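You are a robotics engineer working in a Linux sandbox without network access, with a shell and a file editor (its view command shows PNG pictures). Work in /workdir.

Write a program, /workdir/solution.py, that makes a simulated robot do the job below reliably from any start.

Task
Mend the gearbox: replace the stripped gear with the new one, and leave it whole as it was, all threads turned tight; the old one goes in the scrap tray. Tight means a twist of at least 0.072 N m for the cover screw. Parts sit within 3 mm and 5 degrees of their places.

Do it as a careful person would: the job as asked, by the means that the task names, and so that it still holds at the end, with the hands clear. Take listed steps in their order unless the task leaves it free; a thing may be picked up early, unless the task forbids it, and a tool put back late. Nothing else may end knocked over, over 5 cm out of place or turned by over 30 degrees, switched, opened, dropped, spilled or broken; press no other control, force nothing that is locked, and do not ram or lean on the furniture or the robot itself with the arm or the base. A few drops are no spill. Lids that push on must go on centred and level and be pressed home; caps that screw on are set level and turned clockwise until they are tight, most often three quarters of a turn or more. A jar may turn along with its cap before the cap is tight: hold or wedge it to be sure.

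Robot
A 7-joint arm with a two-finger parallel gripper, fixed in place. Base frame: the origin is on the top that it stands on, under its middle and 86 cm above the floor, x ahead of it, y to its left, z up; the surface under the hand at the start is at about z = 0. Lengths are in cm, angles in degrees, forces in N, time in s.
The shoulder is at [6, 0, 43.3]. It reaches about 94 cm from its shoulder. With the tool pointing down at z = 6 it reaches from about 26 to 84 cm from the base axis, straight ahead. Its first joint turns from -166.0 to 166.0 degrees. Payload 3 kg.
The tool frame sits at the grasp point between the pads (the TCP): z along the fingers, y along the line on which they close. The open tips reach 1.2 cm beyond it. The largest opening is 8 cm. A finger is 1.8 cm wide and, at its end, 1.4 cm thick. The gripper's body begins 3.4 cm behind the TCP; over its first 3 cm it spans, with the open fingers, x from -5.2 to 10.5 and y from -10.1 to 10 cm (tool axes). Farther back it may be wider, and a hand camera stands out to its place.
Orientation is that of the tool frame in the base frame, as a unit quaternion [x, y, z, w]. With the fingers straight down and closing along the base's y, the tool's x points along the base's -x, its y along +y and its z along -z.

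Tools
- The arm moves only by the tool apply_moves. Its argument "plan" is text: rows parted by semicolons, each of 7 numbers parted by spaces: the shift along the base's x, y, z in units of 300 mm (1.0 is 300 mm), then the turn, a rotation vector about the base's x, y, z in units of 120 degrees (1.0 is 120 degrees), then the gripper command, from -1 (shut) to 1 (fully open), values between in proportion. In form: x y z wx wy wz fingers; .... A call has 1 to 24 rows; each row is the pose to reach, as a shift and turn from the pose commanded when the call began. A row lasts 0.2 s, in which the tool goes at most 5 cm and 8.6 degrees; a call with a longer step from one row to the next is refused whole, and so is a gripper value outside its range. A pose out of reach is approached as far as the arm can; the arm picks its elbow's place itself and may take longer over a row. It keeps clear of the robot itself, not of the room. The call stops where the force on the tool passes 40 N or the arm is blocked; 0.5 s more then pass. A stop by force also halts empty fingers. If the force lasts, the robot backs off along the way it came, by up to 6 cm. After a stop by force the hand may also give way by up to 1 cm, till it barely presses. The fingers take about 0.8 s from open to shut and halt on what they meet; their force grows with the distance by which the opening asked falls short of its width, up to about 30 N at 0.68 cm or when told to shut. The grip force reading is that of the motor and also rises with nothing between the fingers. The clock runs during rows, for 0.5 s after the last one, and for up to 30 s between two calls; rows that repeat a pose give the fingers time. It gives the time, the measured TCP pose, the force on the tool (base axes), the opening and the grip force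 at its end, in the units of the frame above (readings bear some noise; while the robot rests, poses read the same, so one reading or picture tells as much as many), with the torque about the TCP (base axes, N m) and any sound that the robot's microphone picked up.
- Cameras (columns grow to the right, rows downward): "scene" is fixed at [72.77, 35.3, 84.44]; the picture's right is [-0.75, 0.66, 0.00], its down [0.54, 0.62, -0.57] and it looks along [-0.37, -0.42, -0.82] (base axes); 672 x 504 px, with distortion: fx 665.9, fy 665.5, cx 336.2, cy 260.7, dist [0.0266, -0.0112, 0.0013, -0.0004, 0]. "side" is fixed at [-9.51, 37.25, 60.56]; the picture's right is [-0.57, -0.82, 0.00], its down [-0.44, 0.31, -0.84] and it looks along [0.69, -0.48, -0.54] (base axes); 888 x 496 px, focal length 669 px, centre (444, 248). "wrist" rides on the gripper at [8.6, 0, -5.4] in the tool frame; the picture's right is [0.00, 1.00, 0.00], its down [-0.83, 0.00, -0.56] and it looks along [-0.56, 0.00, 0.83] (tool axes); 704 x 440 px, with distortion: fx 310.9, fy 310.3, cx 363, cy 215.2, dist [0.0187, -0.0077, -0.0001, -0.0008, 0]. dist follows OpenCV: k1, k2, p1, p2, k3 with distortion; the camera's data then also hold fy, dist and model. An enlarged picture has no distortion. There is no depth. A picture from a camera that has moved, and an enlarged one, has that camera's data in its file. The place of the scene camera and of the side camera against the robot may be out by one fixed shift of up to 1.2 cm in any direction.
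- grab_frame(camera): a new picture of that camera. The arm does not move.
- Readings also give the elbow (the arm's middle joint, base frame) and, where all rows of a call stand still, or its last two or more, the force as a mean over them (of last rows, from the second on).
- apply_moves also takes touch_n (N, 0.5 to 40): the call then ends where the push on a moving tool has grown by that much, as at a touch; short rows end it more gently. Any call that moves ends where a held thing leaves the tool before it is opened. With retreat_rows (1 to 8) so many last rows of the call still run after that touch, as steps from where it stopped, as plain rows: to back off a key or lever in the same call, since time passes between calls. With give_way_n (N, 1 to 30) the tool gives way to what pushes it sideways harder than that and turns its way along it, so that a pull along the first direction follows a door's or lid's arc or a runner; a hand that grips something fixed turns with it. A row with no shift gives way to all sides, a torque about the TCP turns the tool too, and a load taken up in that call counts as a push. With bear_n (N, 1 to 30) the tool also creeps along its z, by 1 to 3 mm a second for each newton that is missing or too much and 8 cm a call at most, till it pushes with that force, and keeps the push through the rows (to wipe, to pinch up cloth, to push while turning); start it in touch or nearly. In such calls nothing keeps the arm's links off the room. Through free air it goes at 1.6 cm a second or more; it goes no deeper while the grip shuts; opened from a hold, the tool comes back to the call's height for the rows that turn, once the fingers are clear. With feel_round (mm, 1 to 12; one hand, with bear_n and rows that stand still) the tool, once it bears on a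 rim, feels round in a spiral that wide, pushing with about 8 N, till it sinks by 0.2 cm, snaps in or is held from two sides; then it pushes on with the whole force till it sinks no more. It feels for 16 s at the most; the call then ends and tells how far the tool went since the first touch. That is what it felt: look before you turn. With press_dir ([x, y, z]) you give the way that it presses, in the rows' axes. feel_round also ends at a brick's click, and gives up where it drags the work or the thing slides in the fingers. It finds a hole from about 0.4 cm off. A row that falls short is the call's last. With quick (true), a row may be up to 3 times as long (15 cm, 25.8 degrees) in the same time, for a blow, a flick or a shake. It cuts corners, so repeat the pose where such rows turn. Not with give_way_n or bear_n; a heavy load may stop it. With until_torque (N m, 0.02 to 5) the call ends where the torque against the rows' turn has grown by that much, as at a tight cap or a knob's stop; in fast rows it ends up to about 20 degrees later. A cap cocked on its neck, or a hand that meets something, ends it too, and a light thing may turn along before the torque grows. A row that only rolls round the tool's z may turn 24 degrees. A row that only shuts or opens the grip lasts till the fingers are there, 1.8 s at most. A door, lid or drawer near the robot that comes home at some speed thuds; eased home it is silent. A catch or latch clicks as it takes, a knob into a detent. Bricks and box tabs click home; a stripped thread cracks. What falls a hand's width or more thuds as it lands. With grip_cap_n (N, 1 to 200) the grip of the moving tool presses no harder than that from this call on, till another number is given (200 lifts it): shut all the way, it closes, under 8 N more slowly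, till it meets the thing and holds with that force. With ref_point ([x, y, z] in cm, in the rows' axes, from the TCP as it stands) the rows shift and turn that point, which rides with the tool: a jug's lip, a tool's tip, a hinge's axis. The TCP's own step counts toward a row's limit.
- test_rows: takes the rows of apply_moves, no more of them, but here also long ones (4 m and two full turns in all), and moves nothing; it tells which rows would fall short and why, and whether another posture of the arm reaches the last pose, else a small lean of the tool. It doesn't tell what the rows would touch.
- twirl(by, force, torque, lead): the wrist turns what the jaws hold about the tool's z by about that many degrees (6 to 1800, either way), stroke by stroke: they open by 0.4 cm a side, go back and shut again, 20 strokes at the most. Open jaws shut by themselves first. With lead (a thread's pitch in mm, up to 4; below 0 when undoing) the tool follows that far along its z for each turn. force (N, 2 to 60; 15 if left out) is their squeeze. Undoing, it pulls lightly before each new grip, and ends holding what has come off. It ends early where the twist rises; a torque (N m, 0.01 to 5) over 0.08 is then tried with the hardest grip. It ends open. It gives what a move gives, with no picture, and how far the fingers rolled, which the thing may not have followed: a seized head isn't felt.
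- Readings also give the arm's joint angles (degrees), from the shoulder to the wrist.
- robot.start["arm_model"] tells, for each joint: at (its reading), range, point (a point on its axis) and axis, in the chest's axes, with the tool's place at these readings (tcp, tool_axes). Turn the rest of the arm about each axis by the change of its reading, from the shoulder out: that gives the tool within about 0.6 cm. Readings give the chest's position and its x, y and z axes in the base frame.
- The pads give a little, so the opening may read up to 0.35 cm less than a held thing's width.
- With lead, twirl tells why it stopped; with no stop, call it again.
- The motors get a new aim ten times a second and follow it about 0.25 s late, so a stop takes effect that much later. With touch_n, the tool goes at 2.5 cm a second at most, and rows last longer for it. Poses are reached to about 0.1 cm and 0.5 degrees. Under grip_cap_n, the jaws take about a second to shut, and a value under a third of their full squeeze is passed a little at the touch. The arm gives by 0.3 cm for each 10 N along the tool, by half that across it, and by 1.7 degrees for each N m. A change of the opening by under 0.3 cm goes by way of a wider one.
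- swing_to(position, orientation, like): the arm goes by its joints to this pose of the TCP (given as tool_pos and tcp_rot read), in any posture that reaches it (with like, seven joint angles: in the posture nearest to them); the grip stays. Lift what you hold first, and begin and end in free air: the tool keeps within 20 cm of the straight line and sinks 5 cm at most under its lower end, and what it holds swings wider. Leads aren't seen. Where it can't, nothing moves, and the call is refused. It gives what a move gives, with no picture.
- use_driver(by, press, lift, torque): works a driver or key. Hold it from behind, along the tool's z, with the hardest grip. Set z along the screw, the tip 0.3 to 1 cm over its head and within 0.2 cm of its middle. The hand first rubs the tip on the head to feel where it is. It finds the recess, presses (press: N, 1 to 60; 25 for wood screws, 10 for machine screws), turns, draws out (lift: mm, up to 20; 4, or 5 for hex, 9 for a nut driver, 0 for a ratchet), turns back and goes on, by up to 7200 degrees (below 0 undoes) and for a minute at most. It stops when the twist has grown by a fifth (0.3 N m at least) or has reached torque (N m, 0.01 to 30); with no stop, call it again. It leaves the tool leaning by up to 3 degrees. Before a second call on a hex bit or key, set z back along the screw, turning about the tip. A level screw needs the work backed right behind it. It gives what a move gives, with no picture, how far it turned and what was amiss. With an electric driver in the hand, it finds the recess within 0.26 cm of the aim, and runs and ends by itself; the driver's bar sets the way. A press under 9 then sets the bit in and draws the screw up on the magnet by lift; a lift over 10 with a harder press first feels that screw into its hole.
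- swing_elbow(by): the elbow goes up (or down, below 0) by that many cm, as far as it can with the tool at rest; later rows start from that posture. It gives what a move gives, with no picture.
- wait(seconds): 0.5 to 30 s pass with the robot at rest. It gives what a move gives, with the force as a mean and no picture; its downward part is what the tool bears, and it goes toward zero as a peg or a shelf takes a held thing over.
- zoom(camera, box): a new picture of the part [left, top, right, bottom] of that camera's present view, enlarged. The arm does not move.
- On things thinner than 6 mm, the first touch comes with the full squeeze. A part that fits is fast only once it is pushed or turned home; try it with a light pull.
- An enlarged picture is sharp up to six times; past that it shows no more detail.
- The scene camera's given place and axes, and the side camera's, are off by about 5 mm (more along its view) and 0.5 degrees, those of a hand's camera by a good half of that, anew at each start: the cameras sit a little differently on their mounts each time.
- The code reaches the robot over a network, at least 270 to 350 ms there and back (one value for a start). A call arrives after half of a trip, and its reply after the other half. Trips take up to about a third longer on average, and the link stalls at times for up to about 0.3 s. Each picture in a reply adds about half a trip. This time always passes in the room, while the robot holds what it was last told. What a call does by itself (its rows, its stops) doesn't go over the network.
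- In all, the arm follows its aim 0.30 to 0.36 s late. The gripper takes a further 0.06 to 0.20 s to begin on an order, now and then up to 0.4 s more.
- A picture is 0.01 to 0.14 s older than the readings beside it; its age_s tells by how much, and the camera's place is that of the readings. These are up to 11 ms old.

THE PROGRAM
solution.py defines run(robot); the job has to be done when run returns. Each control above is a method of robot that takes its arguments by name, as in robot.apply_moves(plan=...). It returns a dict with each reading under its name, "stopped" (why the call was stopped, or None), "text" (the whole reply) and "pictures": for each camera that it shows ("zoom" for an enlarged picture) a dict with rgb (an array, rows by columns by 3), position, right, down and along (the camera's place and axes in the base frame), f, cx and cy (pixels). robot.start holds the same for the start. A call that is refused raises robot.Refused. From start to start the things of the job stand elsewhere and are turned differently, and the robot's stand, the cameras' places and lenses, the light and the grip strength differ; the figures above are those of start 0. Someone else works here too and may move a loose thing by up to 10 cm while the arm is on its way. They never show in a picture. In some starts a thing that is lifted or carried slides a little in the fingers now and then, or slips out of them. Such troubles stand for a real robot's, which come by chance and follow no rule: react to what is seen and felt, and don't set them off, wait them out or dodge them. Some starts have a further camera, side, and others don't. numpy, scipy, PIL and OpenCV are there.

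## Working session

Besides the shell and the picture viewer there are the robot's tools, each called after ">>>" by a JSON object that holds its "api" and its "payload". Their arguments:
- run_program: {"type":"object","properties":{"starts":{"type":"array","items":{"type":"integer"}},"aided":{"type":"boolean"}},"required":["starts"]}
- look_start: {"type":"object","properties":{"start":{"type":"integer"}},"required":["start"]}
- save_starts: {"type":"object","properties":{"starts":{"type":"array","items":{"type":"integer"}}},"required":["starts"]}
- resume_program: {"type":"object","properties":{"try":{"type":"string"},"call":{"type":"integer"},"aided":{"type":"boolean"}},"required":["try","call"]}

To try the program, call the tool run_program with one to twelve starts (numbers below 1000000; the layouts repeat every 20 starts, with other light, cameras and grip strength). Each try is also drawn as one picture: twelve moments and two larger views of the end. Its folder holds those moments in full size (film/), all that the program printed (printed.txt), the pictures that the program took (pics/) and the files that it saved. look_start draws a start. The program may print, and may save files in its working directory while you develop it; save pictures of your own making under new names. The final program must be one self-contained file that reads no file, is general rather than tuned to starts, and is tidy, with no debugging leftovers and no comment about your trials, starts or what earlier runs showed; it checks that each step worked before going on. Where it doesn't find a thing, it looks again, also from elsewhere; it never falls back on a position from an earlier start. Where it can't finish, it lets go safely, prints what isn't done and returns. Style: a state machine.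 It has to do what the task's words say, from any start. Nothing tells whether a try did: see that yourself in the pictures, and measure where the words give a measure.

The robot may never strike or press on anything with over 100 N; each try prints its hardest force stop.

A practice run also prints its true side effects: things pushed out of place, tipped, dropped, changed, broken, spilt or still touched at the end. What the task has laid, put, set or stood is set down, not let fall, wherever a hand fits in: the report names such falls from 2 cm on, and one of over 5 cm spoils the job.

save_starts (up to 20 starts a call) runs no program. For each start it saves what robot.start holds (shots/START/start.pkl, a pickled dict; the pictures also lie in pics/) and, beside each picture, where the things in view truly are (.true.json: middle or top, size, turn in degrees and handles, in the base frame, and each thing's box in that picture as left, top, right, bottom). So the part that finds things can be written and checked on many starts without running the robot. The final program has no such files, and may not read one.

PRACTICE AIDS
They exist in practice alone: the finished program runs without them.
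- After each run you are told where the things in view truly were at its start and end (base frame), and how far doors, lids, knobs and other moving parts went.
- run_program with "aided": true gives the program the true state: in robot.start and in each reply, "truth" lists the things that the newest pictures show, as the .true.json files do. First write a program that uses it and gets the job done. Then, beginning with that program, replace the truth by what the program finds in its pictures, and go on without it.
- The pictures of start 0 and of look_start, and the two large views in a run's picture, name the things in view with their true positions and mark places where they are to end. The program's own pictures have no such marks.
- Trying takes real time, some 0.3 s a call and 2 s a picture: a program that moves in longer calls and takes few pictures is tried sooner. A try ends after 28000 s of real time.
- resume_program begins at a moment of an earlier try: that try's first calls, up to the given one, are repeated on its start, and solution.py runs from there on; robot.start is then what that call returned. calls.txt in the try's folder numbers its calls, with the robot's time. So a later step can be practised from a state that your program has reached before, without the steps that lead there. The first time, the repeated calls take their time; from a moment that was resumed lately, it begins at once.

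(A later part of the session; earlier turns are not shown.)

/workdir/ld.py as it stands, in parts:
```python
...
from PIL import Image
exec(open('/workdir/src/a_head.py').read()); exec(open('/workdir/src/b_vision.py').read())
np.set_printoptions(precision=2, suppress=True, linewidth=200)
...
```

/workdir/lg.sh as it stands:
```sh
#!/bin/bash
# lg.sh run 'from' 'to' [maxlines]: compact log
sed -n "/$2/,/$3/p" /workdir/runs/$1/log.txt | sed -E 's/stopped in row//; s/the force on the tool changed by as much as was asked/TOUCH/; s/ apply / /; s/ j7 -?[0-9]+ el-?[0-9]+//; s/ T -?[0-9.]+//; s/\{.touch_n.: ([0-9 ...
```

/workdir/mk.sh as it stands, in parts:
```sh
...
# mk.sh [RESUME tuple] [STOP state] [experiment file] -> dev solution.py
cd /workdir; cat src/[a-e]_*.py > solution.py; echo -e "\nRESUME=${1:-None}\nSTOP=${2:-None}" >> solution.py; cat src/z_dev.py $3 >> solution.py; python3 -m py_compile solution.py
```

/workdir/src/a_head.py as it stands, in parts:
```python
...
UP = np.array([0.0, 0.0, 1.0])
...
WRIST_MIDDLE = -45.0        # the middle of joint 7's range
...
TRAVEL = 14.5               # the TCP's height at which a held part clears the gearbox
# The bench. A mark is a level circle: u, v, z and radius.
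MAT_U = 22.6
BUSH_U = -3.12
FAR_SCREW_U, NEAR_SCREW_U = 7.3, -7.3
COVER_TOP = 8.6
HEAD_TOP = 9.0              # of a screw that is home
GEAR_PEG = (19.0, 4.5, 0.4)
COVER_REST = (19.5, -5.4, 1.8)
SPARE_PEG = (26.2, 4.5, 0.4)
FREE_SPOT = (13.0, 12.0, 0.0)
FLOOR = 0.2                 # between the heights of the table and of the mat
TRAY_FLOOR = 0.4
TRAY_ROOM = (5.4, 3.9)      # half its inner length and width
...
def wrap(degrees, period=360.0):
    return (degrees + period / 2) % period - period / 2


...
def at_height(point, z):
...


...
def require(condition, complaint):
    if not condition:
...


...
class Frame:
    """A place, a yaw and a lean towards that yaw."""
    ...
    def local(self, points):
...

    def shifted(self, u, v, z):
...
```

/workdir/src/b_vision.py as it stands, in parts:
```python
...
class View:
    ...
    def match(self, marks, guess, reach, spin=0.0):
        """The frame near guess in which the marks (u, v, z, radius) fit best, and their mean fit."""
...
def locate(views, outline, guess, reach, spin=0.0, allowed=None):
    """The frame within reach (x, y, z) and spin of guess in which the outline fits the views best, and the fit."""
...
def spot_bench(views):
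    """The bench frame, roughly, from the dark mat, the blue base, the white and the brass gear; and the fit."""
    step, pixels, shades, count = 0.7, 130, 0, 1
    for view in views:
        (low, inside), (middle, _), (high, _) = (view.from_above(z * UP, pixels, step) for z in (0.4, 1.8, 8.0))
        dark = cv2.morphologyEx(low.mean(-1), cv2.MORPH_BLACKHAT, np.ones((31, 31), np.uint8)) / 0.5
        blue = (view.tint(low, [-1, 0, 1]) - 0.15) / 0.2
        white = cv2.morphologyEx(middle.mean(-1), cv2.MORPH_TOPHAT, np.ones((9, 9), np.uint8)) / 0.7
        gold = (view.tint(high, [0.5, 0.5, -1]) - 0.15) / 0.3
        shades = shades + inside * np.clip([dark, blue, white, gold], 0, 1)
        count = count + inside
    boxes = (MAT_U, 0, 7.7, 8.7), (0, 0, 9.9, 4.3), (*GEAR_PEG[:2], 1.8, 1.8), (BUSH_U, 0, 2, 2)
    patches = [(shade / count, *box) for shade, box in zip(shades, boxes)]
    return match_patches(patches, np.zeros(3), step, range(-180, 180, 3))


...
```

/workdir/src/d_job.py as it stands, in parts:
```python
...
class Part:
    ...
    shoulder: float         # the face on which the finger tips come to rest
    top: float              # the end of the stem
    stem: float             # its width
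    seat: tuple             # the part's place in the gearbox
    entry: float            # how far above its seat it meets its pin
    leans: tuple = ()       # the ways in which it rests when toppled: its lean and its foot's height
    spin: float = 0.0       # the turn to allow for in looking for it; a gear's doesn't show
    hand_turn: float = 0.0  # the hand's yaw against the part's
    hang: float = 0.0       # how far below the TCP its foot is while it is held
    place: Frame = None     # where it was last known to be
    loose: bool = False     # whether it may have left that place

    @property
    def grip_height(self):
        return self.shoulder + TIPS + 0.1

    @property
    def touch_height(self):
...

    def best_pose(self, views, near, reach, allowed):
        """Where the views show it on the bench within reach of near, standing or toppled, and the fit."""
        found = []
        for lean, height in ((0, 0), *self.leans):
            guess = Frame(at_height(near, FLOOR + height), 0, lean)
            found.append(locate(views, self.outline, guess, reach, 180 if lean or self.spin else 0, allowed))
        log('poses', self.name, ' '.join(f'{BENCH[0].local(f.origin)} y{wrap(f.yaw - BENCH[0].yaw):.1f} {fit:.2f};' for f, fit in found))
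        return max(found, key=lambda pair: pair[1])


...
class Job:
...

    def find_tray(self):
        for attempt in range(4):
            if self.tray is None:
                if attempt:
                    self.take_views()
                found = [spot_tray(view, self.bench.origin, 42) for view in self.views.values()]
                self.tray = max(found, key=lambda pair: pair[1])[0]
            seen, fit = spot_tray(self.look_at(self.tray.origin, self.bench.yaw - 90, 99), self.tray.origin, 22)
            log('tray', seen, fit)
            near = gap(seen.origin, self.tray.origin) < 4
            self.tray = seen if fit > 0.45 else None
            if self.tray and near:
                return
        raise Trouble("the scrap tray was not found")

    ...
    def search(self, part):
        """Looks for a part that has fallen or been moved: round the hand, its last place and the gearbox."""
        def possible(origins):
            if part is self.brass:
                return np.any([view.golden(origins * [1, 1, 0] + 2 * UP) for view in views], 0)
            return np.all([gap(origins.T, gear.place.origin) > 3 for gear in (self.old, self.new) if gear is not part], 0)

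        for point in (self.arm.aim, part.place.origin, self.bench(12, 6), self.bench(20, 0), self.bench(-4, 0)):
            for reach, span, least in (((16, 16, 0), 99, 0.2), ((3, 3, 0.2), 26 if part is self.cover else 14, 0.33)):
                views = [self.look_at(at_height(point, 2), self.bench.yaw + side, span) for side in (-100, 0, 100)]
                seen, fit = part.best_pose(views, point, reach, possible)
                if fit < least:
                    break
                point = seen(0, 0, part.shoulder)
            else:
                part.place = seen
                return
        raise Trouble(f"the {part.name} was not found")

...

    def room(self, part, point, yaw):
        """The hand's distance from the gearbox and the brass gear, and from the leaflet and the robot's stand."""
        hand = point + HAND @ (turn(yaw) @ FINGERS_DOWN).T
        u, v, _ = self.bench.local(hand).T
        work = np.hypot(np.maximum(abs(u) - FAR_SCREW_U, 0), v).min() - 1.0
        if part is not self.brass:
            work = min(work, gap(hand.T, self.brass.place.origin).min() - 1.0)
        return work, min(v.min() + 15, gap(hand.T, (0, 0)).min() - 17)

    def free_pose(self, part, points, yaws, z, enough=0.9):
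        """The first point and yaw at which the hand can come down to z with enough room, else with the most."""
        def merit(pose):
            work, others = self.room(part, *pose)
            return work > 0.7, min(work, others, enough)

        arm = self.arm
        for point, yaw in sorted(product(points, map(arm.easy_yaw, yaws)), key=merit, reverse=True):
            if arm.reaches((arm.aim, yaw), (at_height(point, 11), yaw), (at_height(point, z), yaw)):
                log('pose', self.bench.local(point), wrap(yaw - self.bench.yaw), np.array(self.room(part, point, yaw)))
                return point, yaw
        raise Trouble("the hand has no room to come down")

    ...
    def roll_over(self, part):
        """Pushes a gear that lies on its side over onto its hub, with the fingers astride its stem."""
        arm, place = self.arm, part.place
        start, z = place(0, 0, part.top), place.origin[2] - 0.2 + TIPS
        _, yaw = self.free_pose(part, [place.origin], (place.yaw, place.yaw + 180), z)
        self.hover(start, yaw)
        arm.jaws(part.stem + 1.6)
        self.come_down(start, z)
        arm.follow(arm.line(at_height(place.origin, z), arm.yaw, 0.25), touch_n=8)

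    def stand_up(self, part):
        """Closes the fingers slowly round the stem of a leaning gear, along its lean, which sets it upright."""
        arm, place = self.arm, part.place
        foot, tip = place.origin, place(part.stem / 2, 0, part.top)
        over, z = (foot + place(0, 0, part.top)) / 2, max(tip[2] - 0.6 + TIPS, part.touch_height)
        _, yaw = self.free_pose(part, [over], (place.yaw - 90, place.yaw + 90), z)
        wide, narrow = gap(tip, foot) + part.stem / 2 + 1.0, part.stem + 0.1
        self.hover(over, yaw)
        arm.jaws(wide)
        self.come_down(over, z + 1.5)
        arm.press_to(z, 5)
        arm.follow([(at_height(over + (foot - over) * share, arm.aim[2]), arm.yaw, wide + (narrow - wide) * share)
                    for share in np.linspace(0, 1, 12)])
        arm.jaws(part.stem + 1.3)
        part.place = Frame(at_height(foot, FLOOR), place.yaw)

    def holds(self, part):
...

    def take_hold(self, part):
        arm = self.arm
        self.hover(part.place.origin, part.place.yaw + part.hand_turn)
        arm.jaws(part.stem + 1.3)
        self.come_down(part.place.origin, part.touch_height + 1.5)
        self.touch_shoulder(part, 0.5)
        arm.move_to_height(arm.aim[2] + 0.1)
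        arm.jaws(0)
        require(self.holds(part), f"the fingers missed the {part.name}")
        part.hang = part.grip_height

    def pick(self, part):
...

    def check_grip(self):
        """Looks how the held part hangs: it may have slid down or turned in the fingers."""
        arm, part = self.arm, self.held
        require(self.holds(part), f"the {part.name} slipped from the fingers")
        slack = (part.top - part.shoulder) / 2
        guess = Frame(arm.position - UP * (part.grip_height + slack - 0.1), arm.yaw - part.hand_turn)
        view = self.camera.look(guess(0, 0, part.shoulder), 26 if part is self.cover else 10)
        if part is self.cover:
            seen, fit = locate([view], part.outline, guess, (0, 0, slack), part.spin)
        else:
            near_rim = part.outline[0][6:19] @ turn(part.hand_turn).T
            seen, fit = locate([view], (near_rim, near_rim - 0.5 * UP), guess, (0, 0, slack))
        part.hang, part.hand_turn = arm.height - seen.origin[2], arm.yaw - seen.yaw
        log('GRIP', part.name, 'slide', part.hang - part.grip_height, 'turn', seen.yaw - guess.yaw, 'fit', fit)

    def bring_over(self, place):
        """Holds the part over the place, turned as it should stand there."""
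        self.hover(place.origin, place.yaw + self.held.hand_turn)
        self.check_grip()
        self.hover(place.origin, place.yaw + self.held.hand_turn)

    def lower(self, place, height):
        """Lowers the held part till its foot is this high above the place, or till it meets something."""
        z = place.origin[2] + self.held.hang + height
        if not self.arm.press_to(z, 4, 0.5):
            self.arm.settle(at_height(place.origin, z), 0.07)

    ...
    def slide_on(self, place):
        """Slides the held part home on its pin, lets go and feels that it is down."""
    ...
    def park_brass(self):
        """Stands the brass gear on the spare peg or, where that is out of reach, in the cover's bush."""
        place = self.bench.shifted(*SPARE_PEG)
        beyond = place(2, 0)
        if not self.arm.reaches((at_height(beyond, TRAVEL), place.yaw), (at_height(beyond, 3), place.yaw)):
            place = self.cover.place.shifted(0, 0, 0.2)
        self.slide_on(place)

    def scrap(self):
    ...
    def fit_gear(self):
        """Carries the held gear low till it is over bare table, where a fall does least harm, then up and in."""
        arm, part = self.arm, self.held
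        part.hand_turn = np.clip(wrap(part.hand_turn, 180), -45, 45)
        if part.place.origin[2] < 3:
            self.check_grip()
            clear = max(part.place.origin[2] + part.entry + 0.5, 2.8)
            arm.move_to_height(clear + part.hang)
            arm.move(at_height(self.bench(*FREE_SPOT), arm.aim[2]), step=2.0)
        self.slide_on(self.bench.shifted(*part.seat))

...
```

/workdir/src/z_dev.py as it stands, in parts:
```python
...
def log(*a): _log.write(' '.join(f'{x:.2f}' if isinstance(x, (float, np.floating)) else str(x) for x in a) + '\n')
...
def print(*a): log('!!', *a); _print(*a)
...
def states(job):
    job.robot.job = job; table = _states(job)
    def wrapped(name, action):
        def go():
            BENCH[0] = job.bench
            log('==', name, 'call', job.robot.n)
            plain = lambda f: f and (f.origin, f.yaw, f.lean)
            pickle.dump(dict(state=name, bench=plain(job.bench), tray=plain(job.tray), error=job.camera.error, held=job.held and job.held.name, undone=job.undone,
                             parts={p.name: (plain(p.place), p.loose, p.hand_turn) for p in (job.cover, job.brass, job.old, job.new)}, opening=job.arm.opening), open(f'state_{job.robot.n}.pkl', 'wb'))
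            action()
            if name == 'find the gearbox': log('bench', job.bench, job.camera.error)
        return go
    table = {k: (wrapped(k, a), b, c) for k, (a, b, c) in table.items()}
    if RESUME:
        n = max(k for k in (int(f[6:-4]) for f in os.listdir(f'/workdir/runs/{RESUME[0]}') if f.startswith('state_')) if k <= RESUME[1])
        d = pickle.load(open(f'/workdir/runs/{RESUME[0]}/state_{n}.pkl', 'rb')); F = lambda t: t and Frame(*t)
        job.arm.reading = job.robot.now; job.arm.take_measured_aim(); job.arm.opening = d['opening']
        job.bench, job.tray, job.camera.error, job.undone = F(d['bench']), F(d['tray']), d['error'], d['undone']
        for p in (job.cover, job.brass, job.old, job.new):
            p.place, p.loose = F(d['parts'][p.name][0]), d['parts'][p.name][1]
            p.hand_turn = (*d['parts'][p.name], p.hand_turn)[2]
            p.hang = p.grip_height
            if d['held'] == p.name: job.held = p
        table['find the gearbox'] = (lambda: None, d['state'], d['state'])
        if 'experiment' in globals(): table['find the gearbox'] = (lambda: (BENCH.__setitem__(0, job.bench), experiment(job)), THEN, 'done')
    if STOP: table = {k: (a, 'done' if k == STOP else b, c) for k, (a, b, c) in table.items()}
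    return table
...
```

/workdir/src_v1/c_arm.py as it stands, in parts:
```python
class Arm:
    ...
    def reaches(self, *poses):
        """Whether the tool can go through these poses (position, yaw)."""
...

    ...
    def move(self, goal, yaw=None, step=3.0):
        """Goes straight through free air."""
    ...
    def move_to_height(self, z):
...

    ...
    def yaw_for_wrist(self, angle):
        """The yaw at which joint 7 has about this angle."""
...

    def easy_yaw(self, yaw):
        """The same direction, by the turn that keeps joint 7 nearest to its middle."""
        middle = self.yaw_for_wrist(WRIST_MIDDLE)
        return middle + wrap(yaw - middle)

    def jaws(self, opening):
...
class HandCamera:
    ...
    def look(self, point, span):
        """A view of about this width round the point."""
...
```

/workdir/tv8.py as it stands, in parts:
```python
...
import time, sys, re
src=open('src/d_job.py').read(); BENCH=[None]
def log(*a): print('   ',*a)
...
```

```bash
cd /workdir; head -24 runs/029_start0/log.txt | cut -c1-220; sed -n '286,302p' runs/029_start0/calls.txt | cut -c1-200; grep -n "stopped in\|stopped " runs/028_start0/log.txt | grep -v "as was asked" | grep -v "amount asked" | grep -v sank | cut -c1-200
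```

```text
  288 596.8 apply  [12.94 12.    7.07] y-0 j7 -28 el30 F [-0.9, 0.0, -1.9] T 0.00 w 0.95 30.30  
     truth black gea [ 2.8 -0.   6.4] y-0 t0; new gear [-0.  -0.   6.7] y-2 t0; brass out [13.  12.   6.4] y-0 t0; gearbox c [22.6 -5.4  2.7] y-0 t0; cover scr [30.  -5.5  2. ] y33 t0; cover scr [15.4 -5.5  2. ] y34 t0; 
  289 598.9 apply {'touch_n': 4} [13.02 11.99  4.65] y-0 j7 -29 el31 F [0.7, 0.2, -1.4] T 0.00 w 0.95 30.40  
     truth brass out [13.1 12.   4. ] y-0 t0
  290 600.3 apply  [13.01 11.99  4.66] y-0 j7 -29 el31 F [-0.1, 0.0, -0.7] T -0.01 w 0.95 30.40  
  291 603.6 apply {'touch_n': 4} [13.21 12.02  3.44] y-0 j7 -29 el30 F [0.9, -0.3, -0.1] T -0.01 w 0.95 29.80 stopped in row 12: the force on the tool changed by as much as was asked 
     truth brass out [13.3 12.   2.8] y-0 t0
  292 605.3 apply  [13.2  12.03  3.43] y-0 j7 -29 el30 F [0.4, 0.3, 0.3] T 0.02 w 2.26 0.20  
     truth brass out [13.2 12.   2.8] y-0 t0
  293 607.3 apply  [12.85 11.93  9.88] y-0 j7 -27 el30 F [-0.2, -0.9, -0.1] T 0.01 w 2.26 0.00  
  294 608.7 apply  [13.02 14.43  9.86] y-0 j7 -24 el30 F [-0.3, -0.1, 0.2] T 0.03 w 2.26 0.10  
  295 610.3 apply  [13.02 14.42  9.86] y-0 j7 -24 el30 F [0.4, 0.4, 0.5] T 0.01 w 0.00 24.00  
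  296 612.0 apply  [13.22 14.39  5.93] y-0 j7 -26 el30 F [0.1, 0.3, -0.1] T -0.02 w 0.00 23.20  
  297 615.0 apply  [13.19 12.05  5.92] y-0 j7 -28 el30 F [0.0, 0.1, -0.9] T -0.02 w 0.00 23.10  
     truth brass out [14.1 10.   2.5] y5 t36
  298 617.3 apply  [13.1  11.96 14.61] y-0 j7 -24 el29 F [-0.3, -0.7, -0.6] T 0.04 w 0.00 22.60  
  299 619.3 apply  [13.1  11.95 14.6 ] y-0 j7 -24 el29 F [0.2, -0.2, 0.4] T 0.00 w 2.31 0.10  
  300 zoom {'camera': 'wrist'}
== fetch the brass gear call 300
  301 622.1 apply  [26.13  4.58 14.82] y-0 j7 -23 el37 F [-0.2, 0.2, -0.2] T 0.00 w 2.31 0.00  
  302 zoom {'camera': 'wrist'}
find brass gear 0.14 [0.   1.22 0.  ] 0.00
  303 626.0 apply  [26.38  4.54 14.35] y60 j7 -79 el28 F [0.0, 0.3, -0.5] T -0.03 w 2.31 0.10  
  304 zoom {'camera': 'wrist'}
286 591.2 s apply_moves
287 594.3 s apply_moves
288 596.8 s apply_moves
289 598.9 s apply_moves
290 600.3 s apply_moves
291 603.6 s apply_moves
292 605.3 s apply_moves
293 607.3 s apply_moves
294 608.7 s apply_moves
295 610.3 s apply_moves
296 612.0 s apply_moves
297 615.0 s apply_moves
298 617.3 s apply_moves
299 619.3 s apply_moves
300 619.7 s zoom
301 622.1 s apply_moves
302 622.5 s zoom
732:  548 1104.0 apply {'touch_n': 3} [-7.33  0.03 10.24] y80 j7 -121 el4 F [0.3, 1.4, 1.5] T -0.05 w 0.00 0.10 stopped in row 12: the force on the tool passed its limit at 40 N (the readings are from
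```

```bash
cd /workdir; cat > slips.py <<'EOF'
import re,sys,glob,numpy as np
# list changes of (TCP z - part z) while a part is held
for d in sorted(glob.glob('runs/*_start*')):
    if not (int(sys.argv[1]) <= int(d[5:8]) <= int(sys.argv[2])): continue
    try: L=open(d+'/log.txt').read().split('\n')
    except FileNotFoundError: continue
    cur=None; prev={}; state=''
    for l in L:
        if l.startswith('=='): state=l[3:].split(' call')[0]
        m=re.match(r'\s+(\d+) ([\d.]+) \w+ .*?\[\s*(-?[\d.]+)\s+(-?[\d.]+)\s+(-?[\d.]+)\s*\] y(-?\d+).* w ([\d.]+) ([\d.]+)',l)
        if m:
            last=cur; cur=[float(x) for x in m.groups()]
            if cur[7]<5: prev={}
        if l.strip().startswith('truth') and cur and cur[7]>5:
            for m in re.finditer(r'(new gear|brass out|stripped|gearbox c)\s+\[\s*(-?[\d.]+)\s+(-?[\d.]+)\s+(-?[\d.]+)\s*\] y(-?\d+) t(\d+)',l):
                n=m.group(1); p=[float(x) for x in m.groups()[1:]]
                key={'new gear':'new','brass out':'brass','stripped':'strip','gearbox c':'cover'}[n]
                if key not in state: continue
                rel=(cur[4]-p[2], (cur[5]-p[3]+180)%360-180)
                if n in prev and (abs(rel[0]-prev[n][0])>.35 or abs((rel[1]-prev[n][1]+180)%360-180)>4):
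                    print(d[5:],state,f'call {cur[0]:.0f} t{cur[1]:.0f} from',last[2:5],'to',cur[2:5],f'slide {rel[0]-prev[n][0]:.1f} twist {rel[1]-prev[n][1]:.0f} tilt {p[4]:.0f} w {cur[6]}')
                prev[n]=rel
EOF
python3 slips.py 23 29
```

```text
025_start22 fit the brass gear call 256 t533 from [13.01, 12.02, 5.73] to [13.0, 12.04, 14.53] slide 11.1 twist -1 tilt 0 w 0.0
025_start22 fit the brass gear call 269 t560 from [12.98, 11.99, 5.7] to [13.02, 11.98, 14.45] slide 11.0 twist -1 tilt 0 w 0.0
025_start23 fit the new gear call 246 t512 from [-0.18, -0.05, 14.35] to [0.03, -0.02, 11.81] slide -0.0 twist -6 tilt 0 w 0.91
025_start23 fit the brass gear call 264 t554 from [13.02, 11.99, 5.65] to [12.94, 12.03, 14.43] slide 11.0 twist -1 tilt 0 w 0.01
027_start0 fit the brass gear call 286 t597 from [26.22, 4.52, 6.07] to [26.39, 4.55, 14.43] slide 12.1 twist 101 tilt 120 w 0.0
027_start1 fit the new gear call 253 t533 from [0.05, 0.01, 9.39] to [0.06, 0.0, 8.35] slide 0.1 twist 7 tilt 0 w 0.9
028_start22 scrap the stripped gear call 218 t453 from [0.01, -0.06, 14.52] to [-19.29, -9.27, 14.56] slide 0.0 twist 5 tilt 0 w 0.92
028_start22 fit the new gear call 246 t503 from [19.04, 4.51, 7.13] to [13.01, 12.08, 7.22] slide -0.0 twist 7 tilt 0 w 0.85
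```

```bash
cd /workdir; for r in 026_start14 026_start0; do echo "--- $r"; W=130 ./lg.sh $r '== fetch the brass' '== fetch the cover' 34 | grep -vE "^ ?[0-9]+ zoom" | sed -E 's/; scrap tra.*//' | tail -26; done
```

```text
--- 026_start14
find brass gear 0.70 [0. 0. 0.] 0.00
 253 546.4 [26.17 4.54 14.58] y0 F [0.0, 0.1, -0.4] w 2.22 0.10 
 254 551.3 t5 [26.21 4.47 5.26] y0 F [-0.1, 0.3, 0.6] w 2.22 0.00 
 truth scrap tra [-17.7 0. 1.3] y-93 t0
 255 552.8 [26.22 4.48 5.28] y0 F [-0.2, 0.0, -0.4] w 2.22 0.10 
 256 556.3 t3 [26.24 4.5 3.73] y0 F [0.0, 0.7, 0.9] w 2.23 0.60 13: TOUCH 
 truth brass out [26.2 4.5 3.2] y0 t0
 257 557.8 [26.24 4.47 3.8 ] y0 F [0.3, -0.2, 0.8] w 2.22 0.00 
 258 559.5 [26.24 4.48 3.8 ] y0 F [-0.2, 0.1, 1.0] w 0.98 20.60 
 259 562.7 t15 [26.17 4.47 6.08] y0 F [-0.3, 0.5, -1.4] w 0.98 19.40 
 truth brass out [26.2 4.5 5.4] y0 t0
== fit the brass gear call 259
 260 564.9 [26.19 4.52 14.54] y0 F [-0.2, -0.5, -1.5] w 0.98 19.70 
 truth brass out [26.2 4.6 13.9] y0 t0
 261 568.2 [-3.18 -0.03 14.48] y0 F [-0.1, 0.6, -1.2] w 0.98 20.20 
 truth brass out [-3.2 -0.1 13.9] y0 t0
 262 570.4 t4 [-3.11 -0.01 11.51] y0 F [0.5, 0.5, -1.2] w 0.98 19.80 
 truth brass out [-3.1 0. 10.9] y0 t0
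 263 572.0 [-3.13 -0.01 11.52] y0 F [0.3, 0.1, -1.7] w 0.98 19.90 
 264 577.3 t3 [-3.06 0.01 9.02] y0 F [-0.4, 0.5, 0.2] w 0.98 20.40 22: TOUCH 
 truth brass out [-3.1 0. 8.4] y0 t0
 265 578.9 [-3.06 0.01 9.02] y0 F [0.0, 0.2, 0.2] w 2.29 0.10 
 266 580.4 [-3.07 0.02 9.43] y0 F [-0.4, 0.9, 0.2] w 2.29 0.00 
 267 582.6 t3 [-3.06 0.04 8.92] y0 F [0.0, 0.4, 0.7] w 2.29 0.30 7: TOUCH 
 268 584.6 [-3.12 -0.03 14.46] y0 F [1.3, 0.8, 0.2] w 2.29 0.10 
== fetch the cover call 268
--- 026_start0
find brass gear 0.70 [-0.06 0. 0. ] 0.00
 295 697.1 [26.19 4.4 14.5 ] y-0 F [0.3, 0.2, 0.1] w 2.20 0.00 
 296 701.9 t5 [26.29 4.52 5.29] y-0 F [-0.2, -0.3, -0.9] w 2.20 0.00 
 297 703.4 [26.19 4.54 5.26] y-0 F [-0.5, -0.5, 0.5] w 2.20 0.00 
 298 707.2 t3 [26.14 4.46 3.71] y-0 F [0.3, 0.9, 0.6] w 2.20 0.30 14: TOUCH 
 299 708.7 [26.22 4.51 3.81] y-0 F [0.1, 0.6, 0.0] w 2.20 0.00 
 300 710.3 [26.22 4.5 3.81] y-0 F [0.0, -0.1, -0.2] w 0.96 29.60 
 301 713.4 t15 [26.24 4.46 6.05] y-0 F [0.4, -0.4, -1.1] w 0.96 30.40 
 truth brass out [26.2 4.5 5.4] y-15 t0
== fit the brass gear call 301
 302 715.6 [26.03 4.55 14.61] y-0 F [-0.3, 0.3, -0.7] w 0.96 30.30 
 truth brass out [26.1 4.6 14. ] y-15 t0
 303 718.8 [-3.13 0.16 14.34] y-0 F [0.2, 0.4, -1.6] w 0.96 29.50 
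 truth brass out [-3.1 0.2 13.7] y-15 t0
 304 721.1 t4 [-3.08 0.01 11.66] y-0 F [-0.2, 0.3, -1.5] w 0.96 29.60 
 truth brass out [-3.1 -0. 11. ] y-15 t0
 305 722.6 [-3.08 -0.01 11.63] y-0 F [0.0, -0.3, -0.7] w 0.96 29.90 
 306 725.1 t3 [-3.01 -0.01 10.84] y-0 F [0.5, -0.6, 0.1] w 0.96 30.00 8: TOUCH 
 truth brass out [-3. -0. 10.2] y-15 t0
 307 731.1 {'bear_n': 4, 'feel_round': 3} [-3.13 0.01 9.05] y-0 F [-0.3, -1.3, -1.0] w 0.96 29.80 3: SANK {'': [-0.12, 0.03, -1.8]
 truth brass out [-3.1 -0. 8.4] y-15 t0
 308 732.5 [-3.04 -0.01 9.02] y-0 F [0.0, -0.4, -0.2] w 2.23 0.10 
 309 733.9 [-3.1 -0.07 9.34] y-0 F [-0.3, 0.0, 0.5] w 2.23 0.10 
 310 736.0 t3 [-3.09 -0.08 8.94] y-0 F [-0.8, 0.5, -0.2] w 2.23 0.10 6: TOUCH 
 311 737.8 [-3. -0.05 14.55] y-0 F [-0.7, -0.8, -0.3] w 2.23 0.00 
== fetch the cover call 311
```

```bash
cd /workdir; for r in 026_start0 023_start14; do echo "--- $r"; W=140 ./lg.sh $r '== lift the brass' '== lift the strip' 30 | grep -vE "^ ?[0-9]+ zoom" | sed -E 's/; scrap tra.*//' | tail -n +7 | head -18; done; grep -h "brass out" runs/023_start14/log.txt | grep -oE "brass out[^;]*" | sed -E 's/ +/ /g' | tr '\n' ';' | cut -c1-1200
```

```text
--- 026_start0
 208 423.6 [-3.11 0.07 10.57] y-0 F [0.7, -0.2, -0.2] w 2.24 0.10 
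 209 427.1 t3 [-3.1 0.1 8.91] y-0 F [-0.5, 0.4, 1.9] w 2.24 0.50 13: TOUCH 
 210 428.6 [-3.08 0.09 9.03] y-0 F [0.1, -0.1, 0.8] w 2.24 0.10 
 211 430.5 [-3.1 -0. 9.04] y-0 F [-0.2, -2.1, 0.1] w 0.97 30.20 
 212 433.5 t15 [-3.18 0.04 11.26] y-0 F [0.3, -0.5, -1.1] w 0.93 29.60 
 truth brass out [-3.1 -0. 9. ] y-13 t1
== park the brass gear call 212
 214 435.5 [-3.1 0.15 14.54] y-0 F [0.1, 0.1, -0.7] w 0.93 30.40 
 truth brass out [-3. 0.1 12.3] y-13 t1
 215 438.8 [26.12 4.55 14.33] y-0 F [-1.0, 0.4, -0.3] w 0.93 29.90 
 truth brass out [26.2 4.6 12.1] y-13 t1
 216 443.4 t4 [26.21 4.49 6.82] y-0 F [1.1, -0.2, -0.5] w 0.93 29.80 17: TOUCH 
 truth brass out [26.3 4.5 4.6] y-13 t0
 217 446.7 t3 [26.13 4.53 5.42] y-0 F [0.2, -0.3, -0.7] w 0.93 29.80 12: TOUCH 
 truth brass out [26.2 4.5 3.2] y-13 t0
 218 464.2 {'bear_n': 4, 'feel_round': 3} [25.91 4.48 5.41] y-1 F [2.8, -1.0, 2.7] w 0.93 30.20 {'': [-0.23, -0.04, -0.02]}
 truth brass out [26.1 4.5 3.2] y-15 t2
 219 465.9 [25.92 4.5 5.42] y1 F [-3.1, -1.6, -0.3] w 0.93 30.10 
--- 023_start14
 truth black gear [2.76 0.05 6.4 ] y0 t0; new gear [18.96 4.56 1.5 ] y0 t0; brass output g [-3.14 0.05 8.4 ] y0 t0; gearbox cover [22.67 -5.
 201 419.0 t5 [-3.11 0.04 10.58] y0 F [0.1, -0.9, 0.4] w 2.27 0.00 
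 truth black gear [2.76 0.05 6.4 ] y0 t0; new gear [18.96 4.56 1.5 ] y0 t0; brass output g [-3.14 0.05 8.4 ] y0 t0; gearbox cover [22.67 -5.
 202 420.4 [-3.13 0.03 10.58] y0 F [-1.1, -1.0, -0.7] w 2.27 0.10 
 truth black gear [2.76 0.05 6.4 ] y0 t0; new gear [18.96 4.56 1.5 ] y0 t0; brass output g [-3.14 0.05 8.4 ] y0 t0; gearbox cover [22.67 -5.
 203 424.1 t3 [-3.12 0.03 8.92] y0 F [-0.2, 0.4, 0.1] w 2.27 0.30 14: TOUCH 
 truth black gear [2.76 0.05 6.4 ] y0 t0; new gear [18.96 4.56 1.5 ] y0 t0; brass output g [-3.14 0.05 8.4 ] y0 t0; gearbox cover [22.67 -5.
 204 425.5 [-3.12 0.04 9.02] y0 F [-0.9, -0.2, 0.3] w 2.27 0.00 
 truth black gear [2.76 0.05 6.4 ] y0 t0; new gear [18.96 4.56 1.5 ] y0 t0; brass output g [-3.14 0.05 8.4 ] y0 t0; gearbox cover [22.67 -5.
 205 427.2 [-3.12 0.04 9.02] y0 F [0.7, 0.9, -0.3] w 0.97 20.00 
 truth black gear [2.76 0.05 6.4 ] y0 t0; new gear [18.96 4.56 1.5 ] y0 t0; brass output g [-3.14 0.05 8.4 ] y0 t0; gearbox cover [22.67 -5.
 206 430.7 t15 [-3.12 -0. 11.38] y0 F [0.6, 0.2, -0.5] w 0.97 19.80 
 truth black gear [2.76 0.05 6.4 ] y0 t0; new gear [18.96 4.56 1.5 ] y0 t0; brass output g [-3.14 -0.05 10.7 ] y0 t0; gearbox cover [22.67 -
== park the brass gear call 206
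 207 432.3 [-3.11 0.01 14.47] y0 F [0.5, 0.3, -2.1] w 0.97 19.70 
 truth black gear [2.76 0.05 6.4 ] y0 t0; new gear [18.96 4.56 1.5 ] y0 t0; brass output g [-3.14 0.05 13.8 ] y0 t0; gearbox cover [22.67 -5
 208 435.0 [13.08 11.98 14.47] y0 F [0.3, 0.0, -1.3] w 0.97 19.50 
 truth black gear [2.76 0.05 6.4 ] y0 t0; new gear [18.96 4.56 1.5 ] y0 t0; brass output g [13.05 11.96 13.9 ] y0 t0; gearbox cover [22.67 -
brass output g [-3.14 0.05 8.4 ] y0 t0;brass output g [-3.14 0.05 8.4 ] y0 t0;brass output g [-3.14 0.05 8.4 ] y0 t0;brass output g [-3.14 0.05 8.4 ] y0 t0;brass output g [-3.14 0.05 8.4 ] y0 t0;brass output g [-3.14 0.05 8.4 ] y0 t0;brass output g [-3.14 0.05 8.4 ] y0 t0;brass output g [-3.14 0.05 8.4 ] y0 t0;brass output g [-3.14 0.05 8.4 ] y0 t0;brass output g [-3.14 0.05 8.4 ] y0 t0;brass output g [-3.14 0.05 8.4 ] y0 t0;brass output g [-3.14 0.05 8.4 ] y0 t0;brass output g [-3.14 0.05 8.4 ] y0 t0;brass output g [-3.14 0.05 8.4 ] y0 t0;brass output g [-3.14 0.05 8.4 ] y0 t0;brass output g [-3.14 0.05 8.4 ] y0 t0;brass output g [-3.14 0.05 8.4 ] y0 t0;brass output g [-3.14 0.05 8.4 ] y0 t0;brass output g [-3.14 0.05 8.4 ] y0 t0;brass output g [-3.14 0.05 8.4 ] y0 t0;brass output g [-3.14 0.05 8.4 ] y0 t0;brass output g [-3.14 0.05 8.4 ] y0 t0;brass output g [-3.14 0.05 8.4 ] y0 t0;brass output g [-3.14 0.05 8.4 ] y0 t0;brass output g [-3.14 0.05 8.4 ] y0 t0;brass output g [-3.14 0.05 8.4 ] y0 t0;brass output g [-3.14 0.05 8.4 ] y0 t0;brass output g [-3.14 0.05 8.4 ] y0 t0;brass output g [-3.14 0.05 8.4 ] y0 t0;brass output g [-3.14 0.05 8.4 ] y0 t0;brass output g [-3.14 0.05 8.4
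```

```bash
cd /workdir; cp -r src src_v3; python3 - <<'EOF'
import re
def sub(path, pairs):
    s = open(path).read()
    for a, b in pairs:
        assert s.count(a) == 1, (s.count(a), a)
        s = s.replace(a, b)
    open(path, 'w').write(s)
sub('src/a_head.py', [
("SPARE_PEG = (26.2, 4.5, 0.4)\n", ""),
("FLOOR = 0.2                 # between the heights of the table and of the mat\n", ""),
("MAT_U = 22.6\n", "MAT_U = 22.6\nMAT_HALF = (7.7, 8.7)\nMAT_TOP = 0.4\n"),
("GEAR_PEG = (19.0, 4.5, 0.4)", "GEAR_PEG = (19.0, 4.5, MAT_TOP)"),
])
sub('src/b_vision.py', [("(MAT_U, 0, 7.7, 8.7)", "(MAT_U, 0, *MAT_HALF)")])
sub('src/c_arm.py', [
('''    def easy_yaw(self, yaw):
        """The same direction, by the turn that keeps joint 7 nearest to its middle."""
        middle = self.yaw_for_wrist(WRIST_MIDDLE)
        return middle + wrap(yaw - middle)
''', '''    def easy_yaw(self, yaw, period=360.0):
        """The same direction, by the turn that keeps joint 7 nearest to its middle."""
        middle = self.yaw_for_wrist(WRIST_MIDDLE)
        return middle + wrap(yaw - middle, period)

    def both_ways(self, yaw):
        """The two yaws that close the fingers along the same line as this one, the easier first."""
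        return np.add(self.easy_yaw(yaw, 180), (0, 180))
''')])
sub('src/d_job.py', [
("    hang: float = 0.0       # how far below the TCP its foot is while it is held\n", ""),
('''        """Where the views show it on the bench within reach of near, standing or toppled, and the fit."""''',
 '''        """Where the views show it within reach of the ground's origin, standing or toppled, and the fit."""'''),
("def best_pose(self, views, near, reach, allowed):", "def best_pose(self, views, ground, reach, allowed):"),
("Frame(at_height(near, FLOOR + height), 0, lean)", "Frame(ground(0, 0, height), ground.yaw, lean)"),
("part.best_pose(views, point, reach, possible)", "part.best_pose(views, self.ground(point), reach, possible)"),
('''    def find_tray(self):''', '''    def ground(self, point):
        """The frame on the mat or on the table under the point."""
        u, v, _ = self.bench.local(point)
        return self.bench.shifted(u, v, MAT_TOP if np.all(np.abs([u - MAT_U, v]) < MAT_HALF) else 0)

    def find_tray(self):'''),
("def room(self, part, point, yaw):", "def room(self, part, point, yaw, z):"),
("min(v.min() + 15, gap", "min(v.min() + 13 + 0.7 * z, gap"),
("self.room(part, *pose)", "self.room(part, *pose, z)"),
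("self.room(part, point, yaw)))", "self.room(part, point, yaw, z)))"),
("(place.yaw, place.yaw + 180), z)", "arm.both_ways(place.yaw), z)"),
("(place.yaw - 90, place.yaw + 90), z)", "arm.both_ways(place.yaw + 90), z)"),
("part.place = Frame(at_height(foot, FLOOR), place.yaw)", "part.place = self.ground(foot)"),
("        part.hang = part.grip_height\n", ""),
("place.origin[2] + self.held.hang + height", "place.origin[2] + self.held.grip_height + height"),
('''        """Stands the brass gear on the spare peg or, where that is out of reach, in the cover's bush."""
        place = self.bench.shifted(*SPARE_PEG)
        beyond = place(2, 0)
        if not self.arm.reaches((at_height(beyond, TRAVEL), place.yaw), (at_height(beyond, 3), place.yaw)):
            place = self.cover.place.shifted(0, 0, 0.2)
        self.slide_on(place)
''', '''        """Stands the brass gear with its hub in the bush of the cover."""
        self.slide_on(self.cover.place.shifted(0, 0, 0.2))
'''),
('''        """Carries the held gear low till it is over bare table, where a fall does least harm, then up and in."""
        arm, part = self.arm, self.held
        part.hand_turn = np.clip(wrap(part.hand_turn, 180), -45, 45)
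        if part.place.origin[2] < 3:
            self.check_grip()
            clear = max(part.place.origin[2] + part.entry + 0.5, 2.8)
            arm.move_to_height(clear + part.hang)
            arm.move(at_height(self.bench(*FREE_SPOT), arm.aim[2]), step=2.0)
''', '''        """Slides the held gear onto its pin, with the fingers across the row of gears."""
        part = self.held
        part.hand_turn = np.clip(wrap(part.hand_turn, 180), -45, 45)
'''),
])
s = open('src/d_job.py').read()
a = s.index("    def check_grip(self):"); b = s.index("    def bring_over(self, place):")
s = s[:a] + '''    def check_grip(self):
        """Checks that the part is still held and, where it matters, looks how far it has turned in the fingers."""
        arm, part = self.arm, self.held
        require(self.holds(part), f"the {part.name} slipped from the fingers")
        if part.spin:
            slack = (part.top - part.shoulder) / 2
            guess = Frame(arm.position - UP * (part.grip_height + slack - 0.1), arm.yaw - part.hand_turn)
            view = self.camera.look(guess(0, 0, part.shoulder), 26)
            seen, fit = locate([view], part.outline, guess, (0, 0, slack), part.spin)
            part.hand_turn = arm.yaw - seen.yaw
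            log('GRIP', part.name, 'slide', arm.height - seen.origin[2] - part.grip_height, 'turn', seen.yaw - guess.yaw, 'fit', fit)

''' + s[b:]
open('src/d_job.py', 'w').write(s)
sub('src/z_dev.py', [("            p.hang = p.grip_height\n", "")])
EOF
./mk.sh None "'fit the cover'"; grep -n "hang\b" src/*.py
```

```text
(no output)
```

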